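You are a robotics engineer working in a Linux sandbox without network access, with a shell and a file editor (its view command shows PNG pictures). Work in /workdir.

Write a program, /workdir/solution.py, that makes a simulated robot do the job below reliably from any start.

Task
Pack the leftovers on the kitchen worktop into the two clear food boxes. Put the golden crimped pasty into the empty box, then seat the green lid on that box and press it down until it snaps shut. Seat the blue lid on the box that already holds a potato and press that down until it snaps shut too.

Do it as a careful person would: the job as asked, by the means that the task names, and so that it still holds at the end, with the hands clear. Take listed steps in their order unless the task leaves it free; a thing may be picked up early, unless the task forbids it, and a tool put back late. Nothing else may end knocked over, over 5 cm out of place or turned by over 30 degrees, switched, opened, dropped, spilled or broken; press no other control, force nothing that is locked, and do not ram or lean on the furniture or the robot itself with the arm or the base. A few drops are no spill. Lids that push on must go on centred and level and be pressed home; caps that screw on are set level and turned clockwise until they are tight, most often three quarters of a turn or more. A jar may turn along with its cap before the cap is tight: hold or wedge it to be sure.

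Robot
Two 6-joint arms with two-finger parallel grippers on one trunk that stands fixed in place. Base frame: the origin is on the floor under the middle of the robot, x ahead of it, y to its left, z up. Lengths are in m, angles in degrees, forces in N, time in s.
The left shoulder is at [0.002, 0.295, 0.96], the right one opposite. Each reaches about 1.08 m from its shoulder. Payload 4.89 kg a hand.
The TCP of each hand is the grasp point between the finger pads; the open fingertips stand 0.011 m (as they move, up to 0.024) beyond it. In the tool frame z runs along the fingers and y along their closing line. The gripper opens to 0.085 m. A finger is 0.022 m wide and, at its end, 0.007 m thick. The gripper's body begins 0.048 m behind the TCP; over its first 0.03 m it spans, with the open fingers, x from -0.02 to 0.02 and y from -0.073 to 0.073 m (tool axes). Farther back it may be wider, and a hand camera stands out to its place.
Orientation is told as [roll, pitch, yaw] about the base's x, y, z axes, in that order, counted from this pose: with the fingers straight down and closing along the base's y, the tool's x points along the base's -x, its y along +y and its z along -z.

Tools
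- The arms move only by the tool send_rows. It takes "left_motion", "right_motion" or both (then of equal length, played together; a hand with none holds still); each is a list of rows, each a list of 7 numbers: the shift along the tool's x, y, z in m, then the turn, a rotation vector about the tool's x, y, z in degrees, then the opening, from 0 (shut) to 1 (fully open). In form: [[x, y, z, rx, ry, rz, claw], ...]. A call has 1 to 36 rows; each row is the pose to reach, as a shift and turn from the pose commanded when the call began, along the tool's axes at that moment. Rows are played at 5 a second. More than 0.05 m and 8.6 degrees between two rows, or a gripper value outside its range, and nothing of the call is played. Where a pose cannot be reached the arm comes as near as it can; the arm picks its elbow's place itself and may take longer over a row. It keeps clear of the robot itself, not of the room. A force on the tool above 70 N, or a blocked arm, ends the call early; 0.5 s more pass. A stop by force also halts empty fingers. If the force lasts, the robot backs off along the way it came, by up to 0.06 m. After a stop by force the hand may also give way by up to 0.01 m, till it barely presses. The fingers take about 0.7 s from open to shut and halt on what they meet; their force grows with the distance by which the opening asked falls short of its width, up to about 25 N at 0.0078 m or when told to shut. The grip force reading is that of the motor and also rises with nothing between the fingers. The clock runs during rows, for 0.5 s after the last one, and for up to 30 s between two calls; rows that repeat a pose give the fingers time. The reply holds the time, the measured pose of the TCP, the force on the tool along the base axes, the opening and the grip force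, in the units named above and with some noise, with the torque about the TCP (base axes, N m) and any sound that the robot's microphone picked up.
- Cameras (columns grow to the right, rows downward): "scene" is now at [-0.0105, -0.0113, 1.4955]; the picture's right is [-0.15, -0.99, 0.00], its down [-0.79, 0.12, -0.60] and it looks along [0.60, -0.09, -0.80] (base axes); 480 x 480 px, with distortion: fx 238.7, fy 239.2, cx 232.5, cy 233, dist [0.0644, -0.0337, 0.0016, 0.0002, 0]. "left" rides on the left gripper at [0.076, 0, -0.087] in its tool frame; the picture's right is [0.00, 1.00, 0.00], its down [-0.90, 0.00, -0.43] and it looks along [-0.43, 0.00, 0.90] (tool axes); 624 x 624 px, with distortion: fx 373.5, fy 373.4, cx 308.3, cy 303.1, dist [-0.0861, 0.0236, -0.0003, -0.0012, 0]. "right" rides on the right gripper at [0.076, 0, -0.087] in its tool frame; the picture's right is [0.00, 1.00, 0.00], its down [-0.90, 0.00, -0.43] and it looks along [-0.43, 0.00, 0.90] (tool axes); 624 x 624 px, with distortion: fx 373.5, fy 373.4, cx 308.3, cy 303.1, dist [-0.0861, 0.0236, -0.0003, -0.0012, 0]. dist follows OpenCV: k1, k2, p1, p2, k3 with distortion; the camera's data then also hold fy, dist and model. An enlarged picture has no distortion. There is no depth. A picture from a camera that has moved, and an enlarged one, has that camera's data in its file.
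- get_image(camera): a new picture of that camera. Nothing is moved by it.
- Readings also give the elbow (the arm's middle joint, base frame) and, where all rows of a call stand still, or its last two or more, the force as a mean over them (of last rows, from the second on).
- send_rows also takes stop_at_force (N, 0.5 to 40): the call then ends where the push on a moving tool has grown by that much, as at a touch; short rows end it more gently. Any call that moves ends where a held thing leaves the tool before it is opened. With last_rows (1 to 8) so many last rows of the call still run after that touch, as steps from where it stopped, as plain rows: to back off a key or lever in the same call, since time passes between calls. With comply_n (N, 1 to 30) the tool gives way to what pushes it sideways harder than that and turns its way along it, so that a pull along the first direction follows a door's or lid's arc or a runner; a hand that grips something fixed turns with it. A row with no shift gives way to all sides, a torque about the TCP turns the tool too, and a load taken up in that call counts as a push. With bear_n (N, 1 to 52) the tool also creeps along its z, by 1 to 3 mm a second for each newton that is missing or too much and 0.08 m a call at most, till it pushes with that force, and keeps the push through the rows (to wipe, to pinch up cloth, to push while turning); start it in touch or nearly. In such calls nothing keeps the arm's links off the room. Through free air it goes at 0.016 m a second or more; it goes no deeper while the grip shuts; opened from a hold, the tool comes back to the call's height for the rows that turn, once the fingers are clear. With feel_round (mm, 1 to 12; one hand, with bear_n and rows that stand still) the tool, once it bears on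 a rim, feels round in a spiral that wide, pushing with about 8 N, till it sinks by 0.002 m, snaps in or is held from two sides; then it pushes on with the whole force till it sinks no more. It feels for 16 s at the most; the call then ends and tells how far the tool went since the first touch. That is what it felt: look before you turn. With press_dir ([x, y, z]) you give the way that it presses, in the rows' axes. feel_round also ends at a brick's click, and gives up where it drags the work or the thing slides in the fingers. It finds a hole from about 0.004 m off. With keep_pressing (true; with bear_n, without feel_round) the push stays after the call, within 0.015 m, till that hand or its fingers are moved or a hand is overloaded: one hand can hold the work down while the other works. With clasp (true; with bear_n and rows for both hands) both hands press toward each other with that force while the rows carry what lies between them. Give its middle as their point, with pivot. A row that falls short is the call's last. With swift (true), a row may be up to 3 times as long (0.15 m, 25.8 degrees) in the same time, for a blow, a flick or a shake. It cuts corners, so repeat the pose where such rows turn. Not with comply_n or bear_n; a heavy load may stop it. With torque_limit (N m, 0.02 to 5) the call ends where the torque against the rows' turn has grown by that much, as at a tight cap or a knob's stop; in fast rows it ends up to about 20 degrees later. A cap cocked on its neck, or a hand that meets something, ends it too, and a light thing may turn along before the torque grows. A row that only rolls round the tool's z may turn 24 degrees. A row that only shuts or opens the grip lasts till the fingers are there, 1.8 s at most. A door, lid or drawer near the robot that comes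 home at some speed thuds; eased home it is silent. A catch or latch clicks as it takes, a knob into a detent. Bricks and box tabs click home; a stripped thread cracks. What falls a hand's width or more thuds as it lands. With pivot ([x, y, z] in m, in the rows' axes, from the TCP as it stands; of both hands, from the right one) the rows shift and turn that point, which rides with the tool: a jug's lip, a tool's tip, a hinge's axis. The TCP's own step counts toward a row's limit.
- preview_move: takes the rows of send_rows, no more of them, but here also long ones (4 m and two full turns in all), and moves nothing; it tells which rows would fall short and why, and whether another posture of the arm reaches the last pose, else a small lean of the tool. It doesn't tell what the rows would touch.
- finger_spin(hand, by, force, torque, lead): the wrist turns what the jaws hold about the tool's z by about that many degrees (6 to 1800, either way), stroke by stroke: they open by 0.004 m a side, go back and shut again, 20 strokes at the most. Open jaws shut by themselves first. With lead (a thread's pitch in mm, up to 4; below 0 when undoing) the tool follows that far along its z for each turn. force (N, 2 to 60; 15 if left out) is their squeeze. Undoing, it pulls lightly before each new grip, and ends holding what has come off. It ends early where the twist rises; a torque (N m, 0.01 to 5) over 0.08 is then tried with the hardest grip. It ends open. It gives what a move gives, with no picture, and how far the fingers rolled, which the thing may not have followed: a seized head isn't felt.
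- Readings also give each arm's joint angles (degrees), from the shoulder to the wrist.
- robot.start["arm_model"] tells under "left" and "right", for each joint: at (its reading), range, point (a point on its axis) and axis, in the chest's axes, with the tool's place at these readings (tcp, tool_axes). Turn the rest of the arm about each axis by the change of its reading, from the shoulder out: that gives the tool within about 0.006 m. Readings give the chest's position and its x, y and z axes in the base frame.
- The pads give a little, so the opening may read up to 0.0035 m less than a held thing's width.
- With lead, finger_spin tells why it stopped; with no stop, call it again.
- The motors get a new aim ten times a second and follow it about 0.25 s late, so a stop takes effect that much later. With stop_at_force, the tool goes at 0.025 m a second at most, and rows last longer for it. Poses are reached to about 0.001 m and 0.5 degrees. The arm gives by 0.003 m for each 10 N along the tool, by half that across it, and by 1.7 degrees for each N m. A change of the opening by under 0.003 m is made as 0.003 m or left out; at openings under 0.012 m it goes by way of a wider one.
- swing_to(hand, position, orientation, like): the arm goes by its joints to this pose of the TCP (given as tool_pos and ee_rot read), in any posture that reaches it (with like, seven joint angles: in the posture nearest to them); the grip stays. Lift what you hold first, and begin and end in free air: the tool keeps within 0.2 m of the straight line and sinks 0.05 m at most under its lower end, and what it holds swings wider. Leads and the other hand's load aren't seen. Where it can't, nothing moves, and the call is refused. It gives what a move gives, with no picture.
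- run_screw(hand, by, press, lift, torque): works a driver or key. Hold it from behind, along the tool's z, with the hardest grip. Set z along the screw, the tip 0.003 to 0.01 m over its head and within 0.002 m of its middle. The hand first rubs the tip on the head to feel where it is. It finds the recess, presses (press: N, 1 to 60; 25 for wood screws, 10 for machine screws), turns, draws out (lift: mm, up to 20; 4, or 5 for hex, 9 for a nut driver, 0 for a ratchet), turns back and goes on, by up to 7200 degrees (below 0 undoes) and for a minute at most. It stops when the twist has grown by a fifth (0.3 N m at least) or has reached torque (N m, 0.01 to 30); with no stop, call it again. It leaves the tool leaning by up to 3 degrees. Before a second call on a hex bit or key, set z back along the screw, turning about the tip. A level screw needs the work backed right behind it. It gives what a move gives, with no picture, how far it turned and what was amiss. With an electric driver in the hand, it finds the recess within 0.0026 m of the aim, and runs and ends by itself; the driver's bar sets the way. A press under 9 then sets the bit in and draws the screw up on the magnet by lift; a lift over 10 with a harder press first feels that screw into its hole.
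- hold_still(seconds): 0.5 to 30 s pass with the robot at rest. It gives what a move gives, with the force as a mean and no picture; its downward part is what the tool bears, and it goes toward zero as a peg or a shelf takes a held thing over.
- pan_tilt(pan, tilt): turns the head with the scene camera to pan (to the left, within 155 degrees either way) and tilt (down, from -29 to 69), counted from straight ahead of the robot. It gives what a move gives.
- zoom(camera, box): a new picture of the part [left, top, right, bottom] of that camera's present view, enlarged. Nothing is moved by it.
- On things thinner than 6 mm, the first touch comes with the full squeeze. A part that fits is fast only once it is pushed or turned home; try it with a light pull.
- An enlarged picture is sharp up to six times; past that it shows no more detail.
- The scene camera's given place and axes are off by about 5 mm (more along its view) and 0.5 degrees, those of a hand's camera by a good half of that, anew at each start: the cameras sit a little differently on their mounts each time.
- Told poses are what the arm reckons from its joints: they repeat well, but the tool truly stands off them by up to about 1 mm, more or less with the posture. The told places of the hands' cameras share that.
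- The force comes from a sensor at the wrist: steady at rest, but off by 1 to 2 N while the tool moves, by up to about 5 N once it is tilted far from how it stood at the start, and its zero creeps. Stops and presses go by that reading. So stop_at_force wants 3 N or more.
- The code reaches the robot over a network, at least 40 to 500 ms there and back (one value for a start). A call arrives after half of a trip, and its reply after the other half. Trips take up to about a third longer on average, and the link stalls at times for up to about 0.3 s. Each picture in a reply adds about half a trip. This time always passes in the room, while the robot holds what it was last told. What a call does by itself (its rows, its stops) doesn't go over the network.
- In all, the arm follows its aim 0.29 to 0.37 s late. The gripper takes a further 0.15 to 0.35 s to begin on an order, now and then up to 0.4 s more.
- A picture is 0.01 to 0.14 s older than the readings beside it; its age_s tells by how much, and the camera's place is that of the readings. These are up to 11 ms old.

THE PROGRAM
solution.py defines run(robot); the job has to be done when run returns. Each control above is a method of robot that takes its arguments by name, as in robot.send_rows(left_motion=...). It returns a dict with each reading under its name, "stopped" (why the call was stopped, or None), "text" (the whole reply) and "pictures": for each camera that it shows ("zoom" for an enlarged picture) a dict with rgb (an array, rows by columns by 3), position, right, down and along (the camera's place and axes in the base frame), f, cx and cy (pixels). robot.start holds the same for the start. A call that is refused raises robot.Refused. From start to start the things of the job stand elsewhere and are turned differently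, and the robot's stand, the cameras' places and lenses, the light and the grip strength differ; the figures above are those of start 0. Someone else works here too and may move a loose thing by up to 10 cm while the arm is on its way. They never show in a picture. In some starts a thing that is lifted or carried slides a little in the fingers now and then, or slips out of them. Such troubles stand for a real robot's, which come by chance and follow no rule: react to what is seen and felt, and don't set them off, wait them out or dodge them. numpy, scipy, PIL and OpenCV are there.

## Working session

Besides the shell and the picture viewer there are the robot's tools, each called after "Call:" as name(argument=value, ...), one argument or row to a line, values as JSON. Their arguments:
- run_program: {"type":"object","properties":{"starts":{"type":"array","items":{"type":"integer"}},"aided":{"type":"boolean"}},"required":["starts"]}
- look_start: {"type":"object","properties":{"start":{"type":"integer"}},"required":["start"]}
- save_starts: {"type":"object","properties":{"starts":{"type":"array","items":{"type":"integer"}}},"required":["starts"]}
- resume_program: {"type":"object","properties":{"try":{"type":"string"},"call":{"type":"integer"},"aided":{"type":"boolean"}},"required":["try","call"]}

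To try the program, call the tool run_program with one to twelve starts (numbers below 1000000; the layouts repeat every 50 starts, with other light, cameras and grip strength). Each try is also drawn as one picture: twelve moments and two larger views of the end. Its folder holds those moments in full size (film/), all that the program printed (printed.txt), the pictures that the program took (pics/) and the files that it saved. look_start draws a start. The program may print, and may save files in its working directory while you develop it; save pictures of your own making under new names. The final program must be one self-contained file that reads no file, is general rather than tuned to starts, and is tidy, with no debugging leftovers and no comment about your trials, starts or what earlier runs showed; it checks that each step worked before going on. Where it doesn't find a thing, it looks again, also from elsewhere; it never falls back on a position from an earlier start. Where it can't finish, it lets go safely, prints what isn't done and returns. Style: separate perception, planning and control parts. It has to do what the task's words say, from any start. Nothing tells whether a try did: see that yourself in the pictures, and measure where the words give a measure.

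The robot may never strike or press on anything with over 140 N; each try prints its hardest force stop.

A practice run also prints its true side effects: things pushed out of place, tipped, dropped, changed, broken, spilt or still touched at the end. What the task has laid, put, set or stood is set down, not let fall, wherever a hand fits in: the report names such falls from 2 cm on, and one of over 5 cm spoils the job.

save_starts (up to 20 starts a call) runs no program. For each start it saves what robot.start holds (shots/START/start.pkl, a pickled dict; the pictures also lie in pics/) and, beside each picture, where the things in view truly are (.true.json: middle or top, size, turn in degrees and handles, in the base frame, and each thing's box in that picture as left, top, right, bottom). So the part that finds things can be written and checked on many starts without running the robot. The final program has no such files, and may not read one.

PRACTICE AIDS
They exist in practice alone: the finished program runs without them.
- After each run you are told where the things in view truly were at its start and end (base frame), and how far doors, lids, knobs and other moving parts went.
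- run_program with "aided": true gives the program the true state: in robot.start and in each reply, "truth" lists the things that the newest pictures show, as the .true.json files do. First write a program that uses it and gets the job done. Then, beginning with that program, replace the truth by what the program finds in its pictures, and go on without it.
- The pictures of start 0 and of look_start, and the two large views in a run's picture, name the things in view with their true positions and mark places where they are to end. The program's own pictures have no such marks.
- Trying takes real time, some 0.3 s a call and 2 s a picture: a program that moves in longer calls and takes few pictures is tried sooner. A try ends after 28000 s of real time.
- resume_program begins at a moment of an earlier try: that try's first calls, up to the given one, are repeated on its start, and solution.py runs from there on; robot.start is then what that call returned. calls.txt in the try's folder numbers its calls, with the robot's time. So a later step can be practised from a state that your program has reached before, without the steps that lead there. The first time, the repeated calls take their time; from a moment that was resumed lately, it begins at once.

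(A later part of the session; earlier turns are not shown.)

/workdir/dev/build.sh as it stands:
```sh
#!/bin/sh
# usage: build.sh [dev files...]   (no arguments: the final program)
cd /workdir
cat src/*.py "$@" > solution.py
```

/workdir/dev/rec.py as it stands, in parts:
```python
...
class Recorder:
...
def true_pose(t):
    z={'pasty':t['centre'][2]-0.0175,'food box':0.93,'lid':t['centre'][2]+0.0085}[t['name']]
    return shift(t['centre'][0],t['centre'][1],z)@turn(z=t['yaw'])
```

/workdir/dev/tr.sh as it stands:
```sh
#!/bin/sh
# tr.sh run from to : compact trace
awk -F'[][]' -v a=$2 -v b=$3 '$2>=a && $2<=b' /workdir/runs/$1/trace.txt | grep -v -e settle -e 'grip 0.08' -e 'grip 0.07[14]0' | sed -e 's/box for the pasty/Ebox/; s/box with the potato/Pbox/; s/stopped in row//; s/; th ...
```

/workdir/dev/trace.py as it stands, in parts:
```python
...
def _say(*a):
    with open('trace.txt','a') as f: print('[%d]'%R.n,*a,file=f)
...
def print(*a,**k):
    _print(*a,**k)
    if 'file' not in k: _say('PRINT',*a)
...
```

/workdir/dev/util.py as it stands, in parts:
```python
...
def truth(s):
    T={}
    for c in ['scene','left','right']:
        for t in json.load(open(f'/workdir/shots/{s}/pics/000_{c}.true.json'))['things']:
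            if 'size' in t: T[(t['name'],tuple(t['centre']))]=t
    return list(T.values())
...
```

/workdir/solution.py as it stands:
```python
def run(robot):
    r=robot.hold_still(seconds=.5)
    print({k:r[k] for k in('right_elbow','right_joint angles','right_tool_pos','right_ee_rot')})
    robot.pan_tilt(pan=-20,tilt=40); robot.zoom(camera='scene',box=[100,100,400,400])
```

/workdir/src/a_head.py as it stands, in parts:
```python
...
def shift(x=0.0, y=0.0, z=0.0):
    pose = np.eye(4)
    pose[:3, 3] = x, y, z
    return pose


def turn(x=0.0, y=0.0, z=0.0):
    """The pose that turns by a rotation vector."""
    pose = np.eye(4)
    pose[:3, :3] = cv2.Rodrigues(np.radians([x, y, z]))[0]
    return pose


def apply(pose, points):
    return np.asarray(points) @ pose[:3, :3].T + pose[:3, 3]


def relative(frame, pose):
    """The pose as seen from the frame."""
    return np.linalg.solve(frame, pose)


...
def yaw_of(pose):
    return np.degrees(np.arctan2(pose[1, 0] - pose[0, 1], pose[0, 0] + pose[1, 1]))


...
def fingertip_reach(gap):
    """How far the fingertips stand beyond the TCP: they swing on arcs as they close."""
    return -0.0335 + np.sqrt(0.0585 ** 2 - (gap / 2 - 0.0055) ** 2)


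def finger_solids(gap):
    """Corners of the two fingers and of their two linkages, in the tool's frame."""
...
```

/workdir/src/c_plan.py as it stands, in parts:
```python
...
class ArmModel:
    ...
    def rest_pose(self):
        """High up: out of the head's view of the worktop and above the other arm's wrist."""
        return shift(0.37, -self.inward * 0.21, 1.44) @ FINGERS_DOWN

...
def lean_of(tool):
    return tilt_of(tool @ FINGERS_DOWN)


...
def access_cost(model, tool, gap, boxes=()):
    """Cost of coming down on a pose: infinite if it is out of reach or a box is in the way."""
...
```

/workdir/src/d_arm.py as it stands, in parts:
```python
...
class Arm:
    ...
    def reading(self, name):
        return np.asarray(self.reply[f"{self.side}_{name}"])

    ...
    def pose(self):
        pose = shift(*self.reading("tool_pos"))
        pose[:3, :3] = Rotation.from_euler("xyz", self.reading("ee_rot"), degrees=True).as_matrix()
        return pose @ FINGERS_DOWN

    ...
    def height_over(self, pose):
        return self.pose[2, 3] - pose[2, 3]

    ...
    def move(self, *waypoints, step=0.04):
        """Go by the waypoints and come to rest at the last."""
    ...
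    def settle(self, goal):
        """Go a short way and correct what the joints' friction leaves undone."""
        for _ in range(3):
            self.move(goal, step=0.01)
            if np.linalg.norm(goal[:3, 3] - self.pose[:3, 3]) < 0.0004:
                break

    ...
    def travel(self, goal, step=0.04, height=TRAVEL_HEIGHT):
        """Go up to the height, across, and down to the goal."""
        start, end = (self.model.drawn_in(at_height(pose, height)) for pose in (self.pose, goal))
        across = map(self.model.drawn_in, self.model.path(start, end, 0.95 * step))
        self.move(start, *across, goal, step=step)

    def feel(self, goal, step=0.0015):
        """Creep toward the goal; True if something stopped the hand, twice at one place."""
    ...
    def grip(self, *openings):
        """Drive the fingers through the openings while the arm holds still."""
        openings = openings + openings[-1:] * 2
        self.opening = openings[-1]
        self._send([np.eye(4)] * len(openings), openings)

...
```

View /workdir/view/m.png

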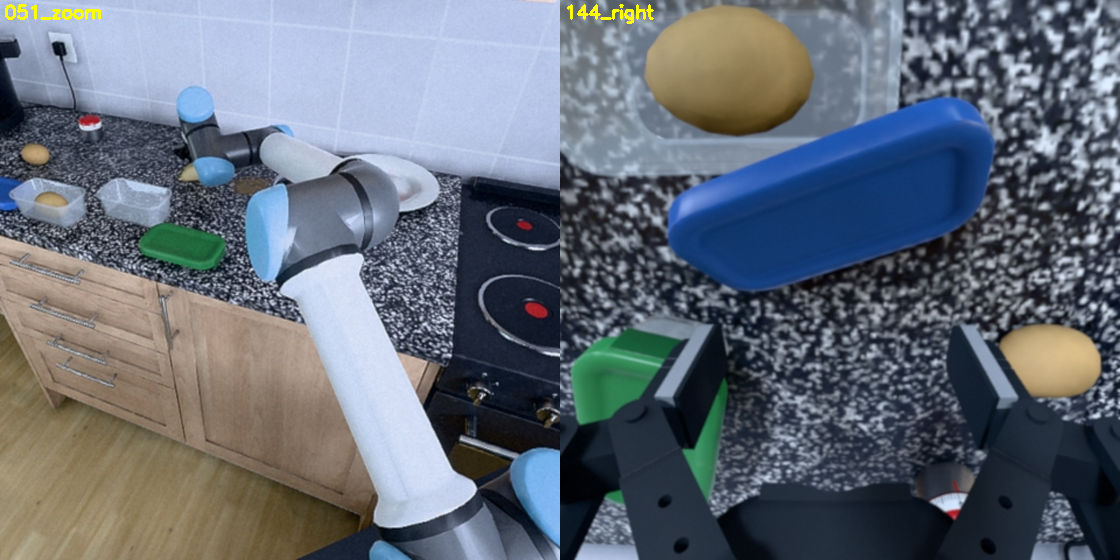

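```bash
cd /workdir
cat > dev/e3.py <<'EOF'
def run(robot):
    global R
    robot=R=Recorder(robot)
    arms={s:Arm(robot,s) for s in('left','right')}
    arms['left'].move(arms['left'].model.rest_pose()); a=arms['right']
    def T():
        robot.get_image(camera='right'); t=[t for t in robot.truth if t['name']=='pasty']; return t[0] if t else None
    t=[t for t in robot.start['truth'] if t['name']=='pasty'][0]
    for pitch,off,lift in ((0,.011,0),(12,.004,0),(24,.004,0),(24,.002,0),(18,.006,0),(32,.003,0),(0,.011,.002),(0,.011,.003)):
        def G():
            p=true_pose(t); out=[]
            for fl,sg in product((0,180),(1,-1)):
                h=turn(y=sg*pitch+1e-3)@turn(z=fl)@FINGERS_DOWN
                c=apply(h,[-np.sign(h[2,0])*(.011-off),0,fingertip_reach(.069)]); low=apply(h,finger_solids(.069)[0])[:,2].min()
                out.append(p@shift(-c[0],-c[1],-low)@h)
            return p,min(out,key=lambda g:access_cost(a.model,g,.085))
        p,g=G(); a.opening=.085; a.travel(shift(z=.04)@g); t=T(); p,g=G()
        c=g@shift(z=fingertip_reach(.069)-fingertip_reach(.085))
        a.move(shift(z=.03)@c); a.feel(shift(z=-.008)@c); e=a.height_over(c)
        a.settle(shift(z=e+lift)@g); a.grip(.081,.077,.074,.071); a.grip(.067); h=a.height_over(g)-e; g=a.pose
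        def rep():
            t=T(); r=relative(a.pose@np.linalg.inv(g)@p,true_pose(t)); return '| %.0f %.0f %.0f y%.0f t%d gap%.1f g%.1f '%(*(r[:3,3]*1e3),yaw_of(r),t['tilt'],a.gap*1e3,a.reading('grasp_force'))
        s='lean %.0f off %.0f e %.1f h %.1f Fz %.1f '%(lean_of(g),off*1e3,e*1e3,h*1e3,a.reading('wrist_force')[2])+rep()
        try:
            up=shift(z=.015)@g; a.move(up,step=.005); s+=rep()
            for j in range(3):
                w=shift(-.02,-.02)@up; w[:3,:3]=(turn(z=-16)@w)[:3,:3]; a.move(w,up,step=.02)
            s+=rep()
            a.move(g,step=.005)
        except Setback as e: s+=' LOST '+str(e)[:20]
        a.grip(.085); a.move(shift(z=.03)@a.pose); t=T(); _say('RESULT',s)
EOF
dev/build.sh dev/rec.py dev/trace.py dev/e3.py
```

```text
(no output)
```

Call:
run_program(
  starts=[31],
  aided=true,
)

```text
start 31: the program ran to its end; ended at 279 s after 165 calls; force stops 0; side effects: none; picture: runs/032_start31/film.png
truly, at the start (base frame, m): pasty middle [0.817, -0.256, 0.947], turned 158.0 degrees; food box middle [0.591, -0.145, 0.96], turned 1.0 degrees; food box middle [0.495, 0.043, 0.96], turned -94.0 degrees; lid middle [0.458, -0.295, 0.948], turned -94.0 degrees; saucepan lid middle [0.639, -0.509, 1.045], turned -154.0 degrees; baking potato middle [0.495, 0.043, 0.959], turned -94.0 degrees; saucepan middle [0.564, -0.544, 0.979], turned -154.0 degrees; lid middle [0.518, 0.212, 0.948], turned -94.0 degrees
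truly, at the end (base frame, m): pasty middle [0.82, -0.253, 0.947], turned 157.0 degrees; food box middle [0.591, -0.145, 0.96], turned 1.0 degrees; food box middle [0.495, 0.043, 0.96], turned -94.0 degrees; saucepan middle [0.564, -0.544, 0.979], turned -154.0 degrees; lid middle [0.458, -0.295, 0.948], turned -94.0 degrees; top north units drawer middle [0.656, 0.027, 0.805], slid to 0.0 (shut 0.0, open 0.475); dial middle [0.877, 0.183, 0.978], turned to 0.0 degrees (shut 0.0, open 355.0); baking potato middle [0.495, 0.043, 0.959], turned -94.0 degrees; kitchen timer middle [0.877, 0.183, 0.947], turned -94.0 degrees
truly, parts that move: top north units drawer slides from 0 (shut) to 475 (open) mm: 0 at the start, 0 to 0 on the way, 0 at the end; dial turns from 0 (shut) to 355 (open) degrees: 0 at the start, 0 to 0 on the way, 0 at the end; second north units drawer slides from 0 (shut) to 475 (open) mm: 0 at the start, 0 to 0 on the way, 0 at the end
```

```bash
cd /workdir && grep -h RESULT runs/032_*/trace.txt; cat dev/util.py
```

```text
[22] RESULT lean 0 off 11 e 0.5 h 0.8 Fz 1.5 | 0 -1 0 y-0 t0 gap69.1 g5.8 | 0 -1 0 y-0 t0 gap68.9 g4.9 | 1 -1 1 y0 t0 gap68.9 g4.4 
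[43] RESULT lean 12 off 4 e 0.2 h 0.9 Fz 1.3 | 0 0 0 y-0 t0 gap69.1 g5.7 | -0 -0 1 y0 t0 gap68.9 g4.5 | -1 -0 0 y-1 t0 gap68.9 g5.5 
[63] RESULT lean 24 off 4 e -0.1 h 0.4 Fz 3.2 | 0 -0 -0 y0 t0 gap69.1 g5.4 | 0 -0 -0 y0 t0 gap68.9 g5.1 | 0 -1 -0 y-1 t0 gap68.9 g4.9 
[84] RESULT lean 24 off 2 e 0.0 h 1.2 Fz 1.5 | 0 0 0 y0 t0 gap69.1 g5.8 | -1 -1 1 y0 t0 gap68.9 g5.4 | -1 -0 -0 y-0 t0 gap68.9 g4.8 
[104] RESULT lean 18 off 6 e 0.5 h 0.3 Fz 0.0 | 0 -1 0 y-0 t0 gap69.1 g5.6 | 1 -1 1 y-0 t0 gap68.9 g5.8 | 1 -0 1 y-0 t0 gap68.9 g5.2 
[123] RESULT lean 32 off 3 e 0.1 h 0.7 Fz 2.6 | -0 0 -0 y0 t0 gap69.1 g6.1 | 0 -0 1 y0 t0 gap68.9 g5.4 | -0 -0 1 y0 t0 gap68.9 g5.1 
[144] RESULT lean 0 off 11 e -0.2 h 2.7 Fz 1.2 | 0 -0 0 y-0 t0 gap69.1 g5.1 | -0 -0 0 y-0 t0 gap69.1 g5.0 | -0 -0 1 y0 t0 gap69.1 g5.0 
[165] RESULT lean 0 off 11 e 0.1 h 4.2 Fz 1.0 | 0 -1 0 y-0 t0 gap69.1 g5.6 | -0 0 1 y-0 t0 gap69.1 g5.2 | 0 -1 1 y0 t0 gap69.1 g4.8 
import numpy as np, cv2, json, pickle, glob, os
def load_pic(path):
    p=json.load(open(path[:-4]+'.json'))
    p={k:(np.array(v) if isinstance(v,list) else v) for k,v in p.items()}
    p['rgb']=cv2.imread(path)[:,:,::-1].copy()
    return p
def truth(s):
    T={}
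    for c in ['scene','left','right']:
        for t in json.load(open(f'/workdir/shots/{s}/pics/000_{c}.true.json'))['things']:
            if 'size' in t: T[(t['name'],tuple(t['centre']))]=t
    return list(T.values())
def K(p): return np.array([[p['f'],0,p['cx']],[0,p.get('fy',p['f']),p['cy']],[0,0,1.]])
def Rc(p): return np.array([p['right'],p['down'],p['along']]).T
def rays(p,uv):
    n=cv2.undistortPoints(np.array(uv,float).reshape(-1,1,2),K(p),np.array(p.get('dist',np.zeros(5)),float)).reshape(-1,2)
    return np.c_[n,np.ones(len(n))]@Rc(p).T
def proj(p,X):
    X=(np.array(X,float).reshape(-1,3)-p['position'])@Rc(p)
    return cv2.projectPoints(X,np.zeros(3),np.zeros(3),K(p),np.array(p.get('dist',np.zeros(5)),float))[0].reshape(-1,2)
def onplane(p,uv,z):
    d=rays(p,uv); return p['position']+d*((z-p['position'][2])/d[:,2])[:,None]
def room(s):
    b=[t for t in truth(s) if t['name']=='food box'][1]
    a=np.radians(b['yaw']+90); return np.array(b['centre'][:2]),np.array([[np.cos(a),-np.sin(a)],[np.sin(a),np.cos(a)]])
def tri(ps,uvs):
    A=np.zeros((3,3)); b=np.zeros(3)
    for p,uv in zip(ps,uvs):
        d=rays(p,[uv])[0]; d/=np.linalg.norm(d); M=np.eye(3)-np.outer(d,d); A+=M; b+=M@p['position']
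    return np.linalg.solve(A,b)
```

```bash
cd /workdir && sed -i 's/for pitch,off,lift in .*/for pitch,off,lift in ((12,.004,0),(12,.008,0),(18,.004,0),(12,.004,0),(24,.004,0),(12,.011,0)):/' dev/e3.py && dev/build.sh dev/rec.py dev/trace.py dev/e3.py; cd dev; python3 -c "
from util import *
print(set(tuple(t['size']) for s in range(35) for t in truth(s) if t['name']=='pasty'))"
```

```text
{(0.119, 0.071, 0.035)}
```

Call:
run_program(
  starts=[4],
  aided=true,
)

```text
start 4: the program crashed; ended at 6 s after 2 calls; force stops 0; side effects: none; picture: runs/033_start4/film.png
truly, at the start (base frame, m): pasty middle [0.919, -0.053, 0.947], turned 17.0 degrees; food box middle [0.734, 0.015, 0.96], turned 162.0 degrees; food box middle [0.502, 0.104, 0.96], turned -93.0 degrees; lid middle [0.475, -0.235, 0.948], turned -93.0 degrees; baking potato middle [0.502, 0.104, 0.959], turned -93.0 degrees; saucepan lid middle [0.662, -0.444, 1.045], turned -153.0 degrees; lid middle [0.521, 0.273, 0.948], turned -93.0 degrees; saucepan middle [0.588, -0.481, 0.979], turned -153.0 degrees
truly, at the end (base frame, m): pasty middle [0.919, -0.053, 0.947], turned 17.0 degrees; food box middle [0.734, 0.015, 0.96], turned 162.0 degrees; food box middle [0.502, 0.104, 0.96], turned -93.0 degrees; top north units drawer middle [0.664, 0.092, 0.805], slid to 0.0 (shut 0.0, open 0.475); lid middle [0.475, -0.235, 0.948], turned -93.0 degrees; saucepan lid middle [0.662, -0.444, 1.045], turned -153.0 degrees; baking potato middle [0.502, 0.104, 0.959], turned -93.0 degrees; dial middle [0.881, 0.255, 0.978], turned to 0.0 degrees (shut 0.0, open 355.0); kitchen timer middle [0.881, 0.255, 0.947], turned -93.0 degrees; saucepan middle [0.588, -0.481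, 0.979], turned -153.0 degrees; baking potato middle [0.704, 0.314, 0.954], turned -93.0 degrees
truly, parts that move: top north units drawer slides from 0 (shut) to 475 (open) mm: 0 at the start, 0 to 0 on the way, 0 at the end; dial turns from 0 (shut) to 355 (open) degrees: 0 at the start, 0 to 0 on the way, 0 at the end
  [2] right hand out of reach, approached as far as the arm can row 15 (row 15: joint 3 at its end (1 is at the shoulder); short by 0.016 m and 0.0 degrees)
Traceback (most recent call last):
  File "solution.py", line 1234, in run
    p,g=G(); a.opening=.085; a.travel(shift(z=.04)@g); t=T(); p,g=G()
                             ~~~~~~~~^^^^^^^^^^^^^^^^
  File "solution.py", line 739, in travel
    self.move(start, *across, goal, step=step)
    ~~~~~~~~~^^^^^^^^^^^^^^^^^^^^^^^^^^^^^^^^^
  File "solution.py", line 723, in move
    raise Setback(stopped)
<run_path>.Setback: a pose was out of reach
```

```bash
cd /workdir && grep -h RESULT runs/033_*/trace.txt; grep -h RESULT runs/022_start4/trace.txt; dev/tr.sh 029_start13 166 192 | grep -v -e '0.9470 y' -e 'feel False'
```

```text
[24] RESULT ask 67.8 lean 12 h 1.1 | -0 0 0 y0 t0 gap69.6 g3.8 | -2 1 -1 y-0 t12 gap69.2 g3.7 | -2 -0 -2 y0 t12 gap69.2 g3.3 | -2 -0 -1 y0 t12 gap69.2 g3.3 
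[47] RESULT ask 67.0 lean 12 h 1.0 | -1 0 1 y-0 t0 gap68.8 g5.8 | -0 -0 0 y-0 t0 gap69.2 g4.3 | -0 0 1 y0 t0 gap69.2 g4.2  LOST stopped in row 7 (right hand): the held thing left the tool;
[66] RESULT ask 66.2 lean 12 h 0.6 | -0 0 0 y0 t0 gap68.8 g6.5 | 0 0 0 y-0 t0 gap68.8 g5.2  LOST stopped in row 7 (right hand): the held thing left the tool;
[84] RESULT ask 67.8 lean 12 h 0.4 | 0 -0 0 y0 t0 gap69.6 g3.1 | 0 0 0 y0 t0 gap69.2 g3.0  LOST stopped in row 5 (right hand): the held thing left the tool;
[109] RESULT ask 67.0 lean 12 h 2.1 | 0 0 0 y0 t0 gap68.8 g4.7 | -0 0 0 y0 t0 gap68.8 g4.7 | -1 -0 0 y1 t0 gap68.8 g5.3 | -1 1 -1 y-0 t3 gap68.8 g4.7 
[122] RESULT ask 65.0 lean 12 h 1.1 | 0 0 0 y-0 t0 gap68.4 g7.8  LOST stopped in row 5 (right hand): the held thing left the tool;
[168] see pasty 0.66/0.66 [1.0132 -0.3841 y42.6] TRUE [1.012, -0.384, 0.947] y43.0 t0
[170] see pasty 0.88/1.00 [1.0134 -0.3836 y42.8] TRUE [1.012, -0.384, 0.947] y43.0 t0
[174] feel True [-0.4  0.4  7. ] z 0.9443 gap 0.0851 g 0.6
[178] grip 0.0670 z 0.9498 gap 0.0681 g 2.7
[179] grip 0.0700 z 0.9498 gap 0.0707 g 0.2
[180] grip 0.0660 z 0.9500 gap 0.0673 g 3.3
[181] grip 0.0690 z 0.9500 gap 0.0699 g 0.0
[182] grip 0.0650 z 0.9504 gap 0.0670 g 5.3
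[184] check_load pasty 0.57/0.66 (-1.2 0.1 0.1 mm; 0.0 1.3 0.0 deg) [1.0128 -0.3842 0.9542 y42.8 t1.4] TRUE [1.013, -0.384, 0.972] y43.0 t0
[184] DONE pick_up right lean 24
[186] check_load pasty 0.59/0.67 (-1.3 0.0 0.0 mm; 0.0 0.5 0.0 deg) [0.8737 -0.0837 1.0163 y47.7 t0.9] TRUE [0.874, -0.083, 1.033] y48.0 t0
[187] bring_over Ebox 0.38/0.39 (-0.1 0.2 0.0 mm; 0.0 0.0 0.1 deg) [0.8743 -0.0828 y48.1] TRUE [0.874, -0.082, 0.96] y-132.0 t0
[190] grip 0.0700 z 1.0103 gap 0.0703 g 0.2
```

```bash
cd /workdir && ls && wc -l src/*.py && cat src/a_head.py src/b1_view.py
```

```text
dev
pics
runs
shots
solution.py
src
start0
view
  107 src/a_head.py
   79 src/b1_view.py
  224 src/b2_plan.py
  241 src/c_plan.py
  123 src/d_arm.py
  369 src/e_job.py
 1143 total
"""Pack the pasty into the empty food box, then snap the green and the blue lid shut.

The file has four parts: shared geometry, perception (pictures to poses), planning (poses
to grasps and paths) and control (the arms and the steps of the job). Poses are 4 x 4
matrices in the base frame; lengths are in metres and angles in degrees.
"""
from dataclasses import dataclass
from functools import partial
from itertools import combinations, product

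import cv2
import numpy as np
from scipy.ndimage import gaussian_filter1d
from scipy.optimize import least_squares
from scipy.spatial.transform import Rotation

# ======================================================================================
# Geometry
# ======================================================================================

WORKTOP = 0.93                  # standard height; every grasp feels for the true one
TRAVEL_HEIGHT = WORKTOP + 0.13  # of the TCP: loads clear the boxes, the wrist the cupboards

BOX_HEIGHT = 0.061              # a box's frame lies in the middle of its foot, x lengthwise
BOX_HALF = (0.081, 0.045)
BOX_CORNER = 0.026

LID_HALF = (0.085, 0.049)       # a lid's frame lies in the middle of its top, x lengthwise
LID_HEIGHT = 0.027              # from its top to the ends of the tabs that it stands on
LID_SKIRT = 0.017
LID_RECESS = 0.004
LID_RIM_WIDTH = 0.012
LID_SEAT = BOX_HEIGHT + 0.0083  # height of a lid's top when it lies loose on a box

PASTY_WIDTH = 0.069             # its frame lies in the middle of its foot, y to the crimp

FULL_OPENING = 0.085
FINGER_HALF_WIDTH = 0.011
FINGERS_DOWN = np.diag([-1.0, 1.0, -1.0, 1.0])
HAND_CAMERA = np.array([0.076, 0.0, -0.087])


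def shift(x=0.0, y=0.0, z=0.0):
    pose = np.eye(4)
    pose[:3, 3] = x, y, z
    return pose


def turn(x=0.0, y=0.0, z=0.0):
    """The pose that turns by a rotation vector."""
    pose = np.eye(4)
    pose[:3, :3] = cv2.Rodrigues(np.radians([x, y, z]))[0]
    return pose


def apply(pose, points):
    return np.asarray(points) @ pose[:3, :3].T + pose[:3, 3]


def relative(frame, pose):
    """The pose as seen from the frame."""
    return np.linalg.solve(frame, pose)


def at_height(pose, height):
    return shift(z=height - pose[2, 3]) @ pose


def yaw_of(pose):
    return np.degrees(np.arctan2(pose[1, 0] - pose[0, 1], pose[0, 0] + pose[1, 1]))


def tilt_of(pose):
    return np.degrees(np.arccos(np.clip(pose[2, 2], -1.0, 1.0)))


def rotation_vector(pose):
    return Rotation.from_matrix(pose[:3, :3]).as_rotvec(degrees=True)


def apart(first, second):
    """Level distance between two poses."""
    return np.linalg.norm(first[:2, 3] - second[:2, 3])


def fingertip_reach(gap):
    """How far the fingertips stand beyond the TCP: they swing on arcs as they close."""
    return -0.0335 + np.sqrt(0.0585 ** 2 - (gap / 2 - 0.0055) ** 2)


def finger_solids(gap):
    """Corners of the two fingers and of their two linkages, in the tool's frame."""
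    pad, tip = gap / 2, fingertip_reach(gap)
    finger = [(0.011, pad, tip), (0.011, pad + 0.007, tip), (0.007, pad + 0.015, tip - 0.012),
              (0.014, pad + 0.019, tip - 0.05), (0.014, pad, tip - 0.05)]
    linkage = [(0.014, pad, tip - 0.038), (0.007, pad + 0.029, tip - 0.034),
               (0.007, 0.068, -0.058), (0.02, 0.05, -0.07), (0.02, min(pad, 0.03), -0.06)]
    return np.array([[(sx * x, sy * y, z) for x, y, z in part for sx in (1, -1)]
                     for part in (finger, linkage) for sy in (1, -1)])


def outside_box(points, box):
    """How far points lie outside the rim of a box as seen from above; negative inside."""
    beyond = abs(apply(np.linalg.inv(box), points)[:, :2]) - BOX_HALF + BOX_CORNER
    return np.linalg.norm(beyond.clip(0), axis=1) - BOX_CORNER


# ======================================================================================
# Perception
# ======================================================================================

class View:
    """A picture together with the camera that took it."""

    def __init__(self, rgb, pose, focal, centre, distortion=(0.0,) * 5):
        self.rgb, self.pose = rgb, pose
        self.matrix = np.array([[focal[0], 0, centre[0]], [0, focal[1], centre[1]], [0, 0, 1.0]])
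        self.distortion = np.array(distortion, float)
        self.hidden = np.zeros(rgb.shape[:2], np.uint8)

    @classmethod
    def of(cls, picture, correction=np.eye(4)):
        pose = shift(*picture["position"])
        axes = np.transpose([picture["right"], picture["down"], picture["along"]])
        pose[:3, :3] = Rotation.from_matrix(axes).as_matrix()
        return cls(np.asarray(picture["rgb"], np.uint8), pose @ correction,
                   (picture["f"], picture.get("fy", picture["f"])),
                   (picture["cx"], picture["cy"]), picture.get("dist", (0.0,) * 5))

    def project(self, points):
        local = (np.asarray(points) - self.pose[:3, 3]) @ self.pose[:3, :3]
        x, y = np.moveaxis(local[..., :2] / np.maximum(local[..., 2:], 0.005), -1, 0)
        k1, k2, p1, p2, k3 = self.distortion
        r2 = np.minimum(x * x + y * y, 2.0)
        radial = 1 + r2 * (k1 + r2 * (k2 + r2 * k3)) + 2 * (p1 * y + p2 * x)
        bent = np.stack([x * radial + p2 * r2, y * radial + p1 * r2], -1)
        return bent * self.matrix.diagonal()[:2] + self.matrix[:2, 2]

    def hide(self, points):
        """Ignore what lies behind a convex body."""
        hull = cv2.convexHull(self.project(points).astype(np.int32))
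        cv2.fillConvexPoly(self.hidden, hull, 1)
        cv2.polylines(self.hidden, [hull], True, 1, thickness=9)

    def on_plane(self, pixels, height, correction=np.eye(4)):
        """Where the rays through the pixels meet a level plane."""
        pixels = np.asarray(pixels, float).reshape(-1, 1, 2)
        flat = cv2.undistortPoints(pixels, self.matrix, self.distortion).reshape(-1, 2)
        pose = self.pose @ correction
        rays = np.c_[flat, np.ones(len(flat))] @ pose[:3, :3].T
        return pose[:3, 3] + rays * ((height - pose[2, 3]) / rays[:, 2:])


def sample(image, pixels, outside=np.nan):
    return cv2.remap(image, np.asarray(pixels, np.float32), None, cv2.INTER_LINEAR,
                     borderValue=(outside,) * 3)


def mount_correction(views):
    """How a hand camera really sits: the worktop's speckles must agree between its views."""
    sift, matcher = cv2.SIFT_create(2500), cv2.BFMatcher(crossCheck=True)
    features = [sift.detectAndCompute(view.rgb, None) for view in views]
    pairs = []
    for (one, (keys, codes)), (other, (other_keys, other_codes)) in combinations(
            zip(views, features), 2):
        pixels = np.array([(keys[match.queryIdx].pt, other_keys[match.trainIdx].pt)
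                           for match in matcher.match(codes, other_codes)])
        misfit = one.on_plane(pixels[:, 0], WORKTOP) - other.on_plane(pixels[:, 1], WORKTOP)
        pixels = pixels[np.linalg.norm(misfit, axis=1) < 0.02]
        if len(pixels):
            pairs.append((one, other, pixels))

    def correction(values):
        return shift(*values[:3] / 1000) @ turn(*values[3:])

    def residuals(values):
        mount = correction(values)
        misfits = [(one.on_plane(pixels[:, 0], WORKTOP, mount)
                    - other.on_plane(pixels[:, 1], WORKTOP, mount))[:, :2].ravel() * 1000
                   for one, other, pixels in pairs]
        return np.concatenate([*misfits, values * np.repeat([0.05, 0.5], 3)])

    fit = least_squares(residuals, np.zeros(6), loss="soft_l1", f_scale=0.3)
    return correction(fit.x)
```

```bash
cd /workdir && cat src/b2_plan.py
```

```text
def ramp(values, low, high):
    return np.clip((values - low) / (high - low), 0, 1)


class Overhead:
    """Views from one place, redrawn to scale on a level plane around a centre point."""

    def __init__(self, views, centre, half_size, scale):
        self.eye, self.height, self.scale = views[0].pose[:3, 3], centre[2], scale
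        self.corner = np.asarray(centre[:2]) - half_size
        columns, rows = (2 * np.broadcast_to(half_size, 2) / scale).astype(int)
        x, y = np.meshgrid(np.arange(columns), np.arange(rows))
        ground = np.dstack([x * scale, y * scale, 0 * x]) + [*self.corner, self.height]
        self.rgb = np.full((rows, columns, 3), np.nan, np.float32)
        for view in views:
            shown = np.where(view.hidden[..., None], np.nan, view.rgb).astype(np.float32)
            drawn = sample(shown, view.project(ground))
            self.rgb = np.where(np.isnan(self.rgb), drawn, self.rgb)
        self.seen = ~np.isnan(self.rgb[..., 0])
        self.rgb = self.balanced(self.rgb)
        self.cues = {}

    def balanced(self, rgb):
        """Colours in which the worktop's speckles are grey and its white ones read 1."""
        coarse, fine = (cv2.GaussianBlur(rgb, (0, 0), size / self.scale) for size in (0.004, 0.001))
        contrast = abs(fine - coarse)
        busy = cv2.blur(np.nan_to_num(contrast.min(axis=2)), (round(0.02 / self.scale),) * 2)
        speckled = (busy >= np.percentile(busy[self.seen], 70)) & ~np.isnan(contrast[..., 0])
        cast, middle = np.median(contrast[speckled], axis=0), np.median(coarse[speckled], axis=0)
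        rgb = (rgb - middle) * (cast.mean() / cast) + middle.mean()
        return np.nan_to_num(rgb / np.percentile(rgb[speckled], 90)).clip(0, None)

    def project(self, points):
        rays = np.asarray(points) - self.eye
        ground = self.eye[:2] + rays[..., :2] * (self.height - self.eye[2]) / rays[..., 2:]
        return (ground - self.corner) / self.scale

    def disc(self, radius):
        size = 2 * max(1, round(radius / self.scale)) + 1
        return cv2.getStructuringElement(cv2.MORPH_ELLIPSE, (size, size))

    def cue(self, colour):
        """A map that is about 1 higher on a thing of that colour than on the worktop."""
        if colour in self.cues:
            return self.cues[colour]
        rgb = cv2.GaussianBlur(self.rgb, (0, 0), 0.7)
        red, green, blue = cv2.split(rgb)
        bright = np.maximum(np.maximum(red, green), blue)
        if colour == "clear":  # milky plastic veils the black speckles behind it
            cue = 3.0 * np.sqrt(rgb.min(axis=2) + 0.1)
        elif colour == "golden":
            cue = ramp((red - blue) / (bright + 0.1), 0.04, 0.2) * ramp(green, 0.3, 0.7)
            cue = cv2.morphologyEx(cue, cv2.MORPH_CLOSE, self.disc(0.003))
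        elif colour == "green":
            cue = ramp((green - np.maximum(red, blue)) / (bright + 0.2), 0.02, 0.25)
        else:
            cue = ramp((blue - np.maximum(red, green)) / (bright + 0.2), 0.02, 0.2)
        inner = cv2.erode(self.seen.astype(np.uint8), np.ones((5, 5))) > 0
        self.cues[colour] = np.where(inner, cue, np.nan).astype(np.float32)
        return self.cues[colour]


def rounded_ring(half_length, half_width, radius, height):
    angles = np.radians(np.linspace(0, 90, 7))
    x = half_length - radius + radius * np.cos(angles)
    y = half_width - radius + radius * np.sin(angles)
    return np.concatenate([np.c_[sx * x, sy * y, np.full(7, height)]
                           for sx, sy in product((1, -1), repeat=2)])


def half_moon(half_length, back, front, height):
    angles = np.radians(np.linspace(0, 180, 19))
    return np.c_[half_length * np.cos(angles), back + (front - back) * np.sin(angles),
                 np.full(19, height)]


@dataclass(frozen=True, eq=False)
class Thing:
    """What one of the things of the job looks like."""
    name: str
    colour: str
    solid: np.ndarray       # corners of its convex shape
    levels: tuple           # heights at which its frame may lie, the usual one first
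    widest: float = 0.0     # height of its widest part in its frame
    period: int = 180       # of its rotational symmetry
    ragged: float = 0.0     # how far its edge strays from that shape


BOX_SOLID = np.concatenate([rounded_ring(*BOX_HALF, BOX_CORNER, BOX_HEIGHT - 0.0015),
                            rounded_ring(0.071, 0.035, 0.016, 0.0)])
LID_SOLID = np.concatenate([rounded_ring(*LID_HALF, 0.030, -0.003),
                            rounded_ring(*LID_HALF, 0.030, -LID_SKIRT),
                            list(product((-0.0863, 0.0863), (-0.025, 0.025), (-0.006, -LID_HEIGHT)))])
PASTY_SOLID = np.concatenate([half_moon(0.059, -0.0345, 0.035, 0.002),
                              half_moon(0.061, -0.035, 0.037, 0.009),
                              half_moon(0.050, -0.031, 0.028, 0.021),
                              half_moon(0.037, -0.025, 0.018, 0.030),
                              half_moon(0.023, -0.017, 0.007, 0.037)])

PASTY_LEVELS = (WORKTOP, WORKTOP + 0.017)               # on its foot, on its back
LID_LEVELS = (WORKTOP + LID_HEIGHT, WORKTOP + LID_SEAT)  # on the worktop, on a box

PASTY = Thing("pasty", "golden", PASTY_SOLID, PASTY_LEVELS, 0.009, period=360, ragged=0.002)
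PASTY_BOX = Thing("box for the pasty", "clear", BOX_SOLID, (WORKTOP,), BOX_HEIGHT)
POTATO_BOX = Thing("box with the potato", "clear", BOX_SOLID, (WORKTOP,), BOX_HEIGHT)
GREEN_LID = Thing("green lid", "green", LID_SOLID, LID_LEVELS)
BLUE_LID = Thing("blue lid", "blue", LID_SOLID, LID_LEVELS)
BOXES = (PASTY_BOX, POTATO_BOX)


def silhouette(overhead, thing, pose, count):
    """Evenly spaced points of the shape that form its outline, and the outward normals there."""
    pixels = overhead.project(apply(pose, thing.solid))
    hull = cv2.convexHull(pixels.astype(np.float32), returnPoints=False)[:, 0]
    start, end = hull, np.roll(hull, -1)
    lengths = np.linalg.norm(pixels[end] - pixels[start], axis=1)
    along = (np.arange(count) + 0.5) * lengths.sum() / count
    side = np.searchsorted(lengths.cumsum(), along)
    left = ((lengths.cumsum()[side] - along) / lengths[side])[:, None]
    points = left * thing.solid[start[side]] + (1 - left) * thing.solid[end[side]]
    tangents = (pixels[end] - pixels[start])[side] / lengths[side, None]
    return points, tangents[:, ::-1] * [1, -1]


@dataclass
class Sighting:
    pose: np.ndarray
    support: float  # share of the outline that lies on an edge in the picture
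    visible: float  # share of the outline that could be seen at all

    @property
    def convincing(self):
        return self.support >= 0.66 * max(self.visible, 0.25)


ON_THE_LEVEL = (20, 20, 0, 0, 0, 20)  # play along x, y, z in mm and about x, y, z in degrees
HELD_BY_THE_RIM = (10, 0.1, 0.03, 10, 10, 0.1)
HELD_ACROSS = (10, 0.1, 0.03, 0.1, 10, 0.1)


def fit_outline(overhead, thing, pose, play=ON_THE_LEVEL, pivot=(0.0, 0.0, 0.0)):
    """Move a shape, with this much play about the pivot, till its outline lies on edges."""
    def moved(values):
        change = values[:6] * play
        return pose @ shift(*(pivot + change[:3] / 1000)) @ turn(*change[3:]) @ shift(*-pivot)

    def misfit(values):
        travelled = (overhead.project(apply(moved(values), points)) - pixels) * normals
        swell = 2.5 * np.tanh(values[6])  # blur makes things look a little larger or smaller
        return travelled.sum(axis=2).mean(axis=1) + swell - edges

    def residuals(values):
        return np.r_[weights * span / 4 * np.arctan(misfit(values) / (span / 4)), values]

    pivot, best = np.asarray(pivot), np.zeros(7)
    for reach in (0.014, 0.007, 0.004, 0.0025):
        outline = silhouette(overhead, thing, moved(best), 512)
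        points, normals = (part.reshape(64, 8, -1) for part in outline)
        pixels = overhead.project(apply(moved(best), points))
        span = max(3.0, reach / overhead.scale)
        edges, weights, visible = falling_edges(overhead.cue(thing.colour), pixels, normals, span)
        best = least_squares(residuals, best, method="lm", xtol=1e-4).x
    on_edge = abs(misfit(best)) < max(2.0, thing.ragged / overhead.scale)
    return Sighting(moved(best), np.mean(weights * on_edge), visible.mean())


def falling_edges(cue, pixels, normals, span):
    """For each piece of an outline: how far out the cue falls, how clearly, and if it is seen."""
    blur, offsets = max(1.2, span / 5), np.arange(-2 * span, 2 * span, 0.25)
    across = pixels.reshape(-1, 1, 2) + offsets[:, None] * normals.reshape(-1, 1, 2)
    strips = sample(cue, across).reshape(*pixels.shape[:2], -1).min(axis=1)
    falls = -gaussian_filter1d(strips, 4 * blur, order=1, truncate=2.5) * 10 * blur
    visible = ~np.isnan(falls[:, len(offsets) // 2])
    falls = np.nan_to_num(falls) * (abs(offsets) <= span) * visible[:, None]
    return offsets[falls.argmax(axis=1)], ramp(falls.max(axis=1), 0.1, 0.4), visible


def search(overhead, thing, height, tries=4):
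    """The places where the thing seems to stand, the most convincing first."""
    cue = overhead.cue(thing.colour)
    smooth = cv2.morphologyEx(np.nan_to_num(cue, nan=9.0), cv2.MORPH_OPEN, overhead.disc(0.005))
    smooth[np.isnan(cue)] = np.nan
    margin, side = 0.008 / overhead.scale, 0.25 * (overhead.eye[2] - height)
    nudges = np.array(list(product(np.arange(-side / 2, side / 2, 0.008), repeat=2)))
    far_corner = overhead.corner + np.array(cue.shape[::-1]) * overhead.scale
    guesses = []
    for x, y, yaw in product(*map(np.arange, overhead.corner, far_corner, (side, side)),
                             range(0, thing.period, 12)):
        pose = shift(x, y, height) @ turn(z=yaw)
        points, normals = silhouette(overhead, thing, pose, 32)
        pixels = overhead.project(apply(pose, points)) + nudges[:, None] / overhead.scale
        falls = sample(smooth, pixels - margin * normals) - sample(smooth, pixels + margin * normals)
        scores = np.clip(np.nan_to_num(falls), -0.3, 0.8).mean(axis=1)
        guesses.append((scores.max(), shift(*nudges[scores.argmax()]) @ pose))
    guesses.sort(key=lambda guess: -guess[0])
    tried = []
    for _, pose in guesses:
        if all(apart(pose, other) > 0.04 for other in tried):
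            tried.append(pose)
        if len(tried) == tries:
            break
    return sorted((fit_outline(overhead, thing, pose) for pose in tried),
                  key=lambda sighting: -sighting.support)


def holds_food(overhead, box):
    spots = apply(box, rounded_ring(0.015, 0.008, 0.008, 0.04))
    return np.nan_to_num(sample(overhead.cue("golden"), overhead.project(spots)[None])).mean() > 0.6


def recognise(overhead, thing, level, places):
    """The best sighting of a thing; boxes are told apart by their last place, or their contents."""
    for sighting in search(overhead, thing, level):
        if thing not in BOXES:
            return sighting
        if all(box in places for box in BOXES):
            which = min(BOXES, key=lambda box: apart(places[box], sighting.pose))
        else:
            which = POTATO_BOX if holds_food(overhead, sighting.pose) else PASTY_BOX
        if which is thing:
            return sighting
    return Sighting(np.eye(4), 0.0, 0.0)
```

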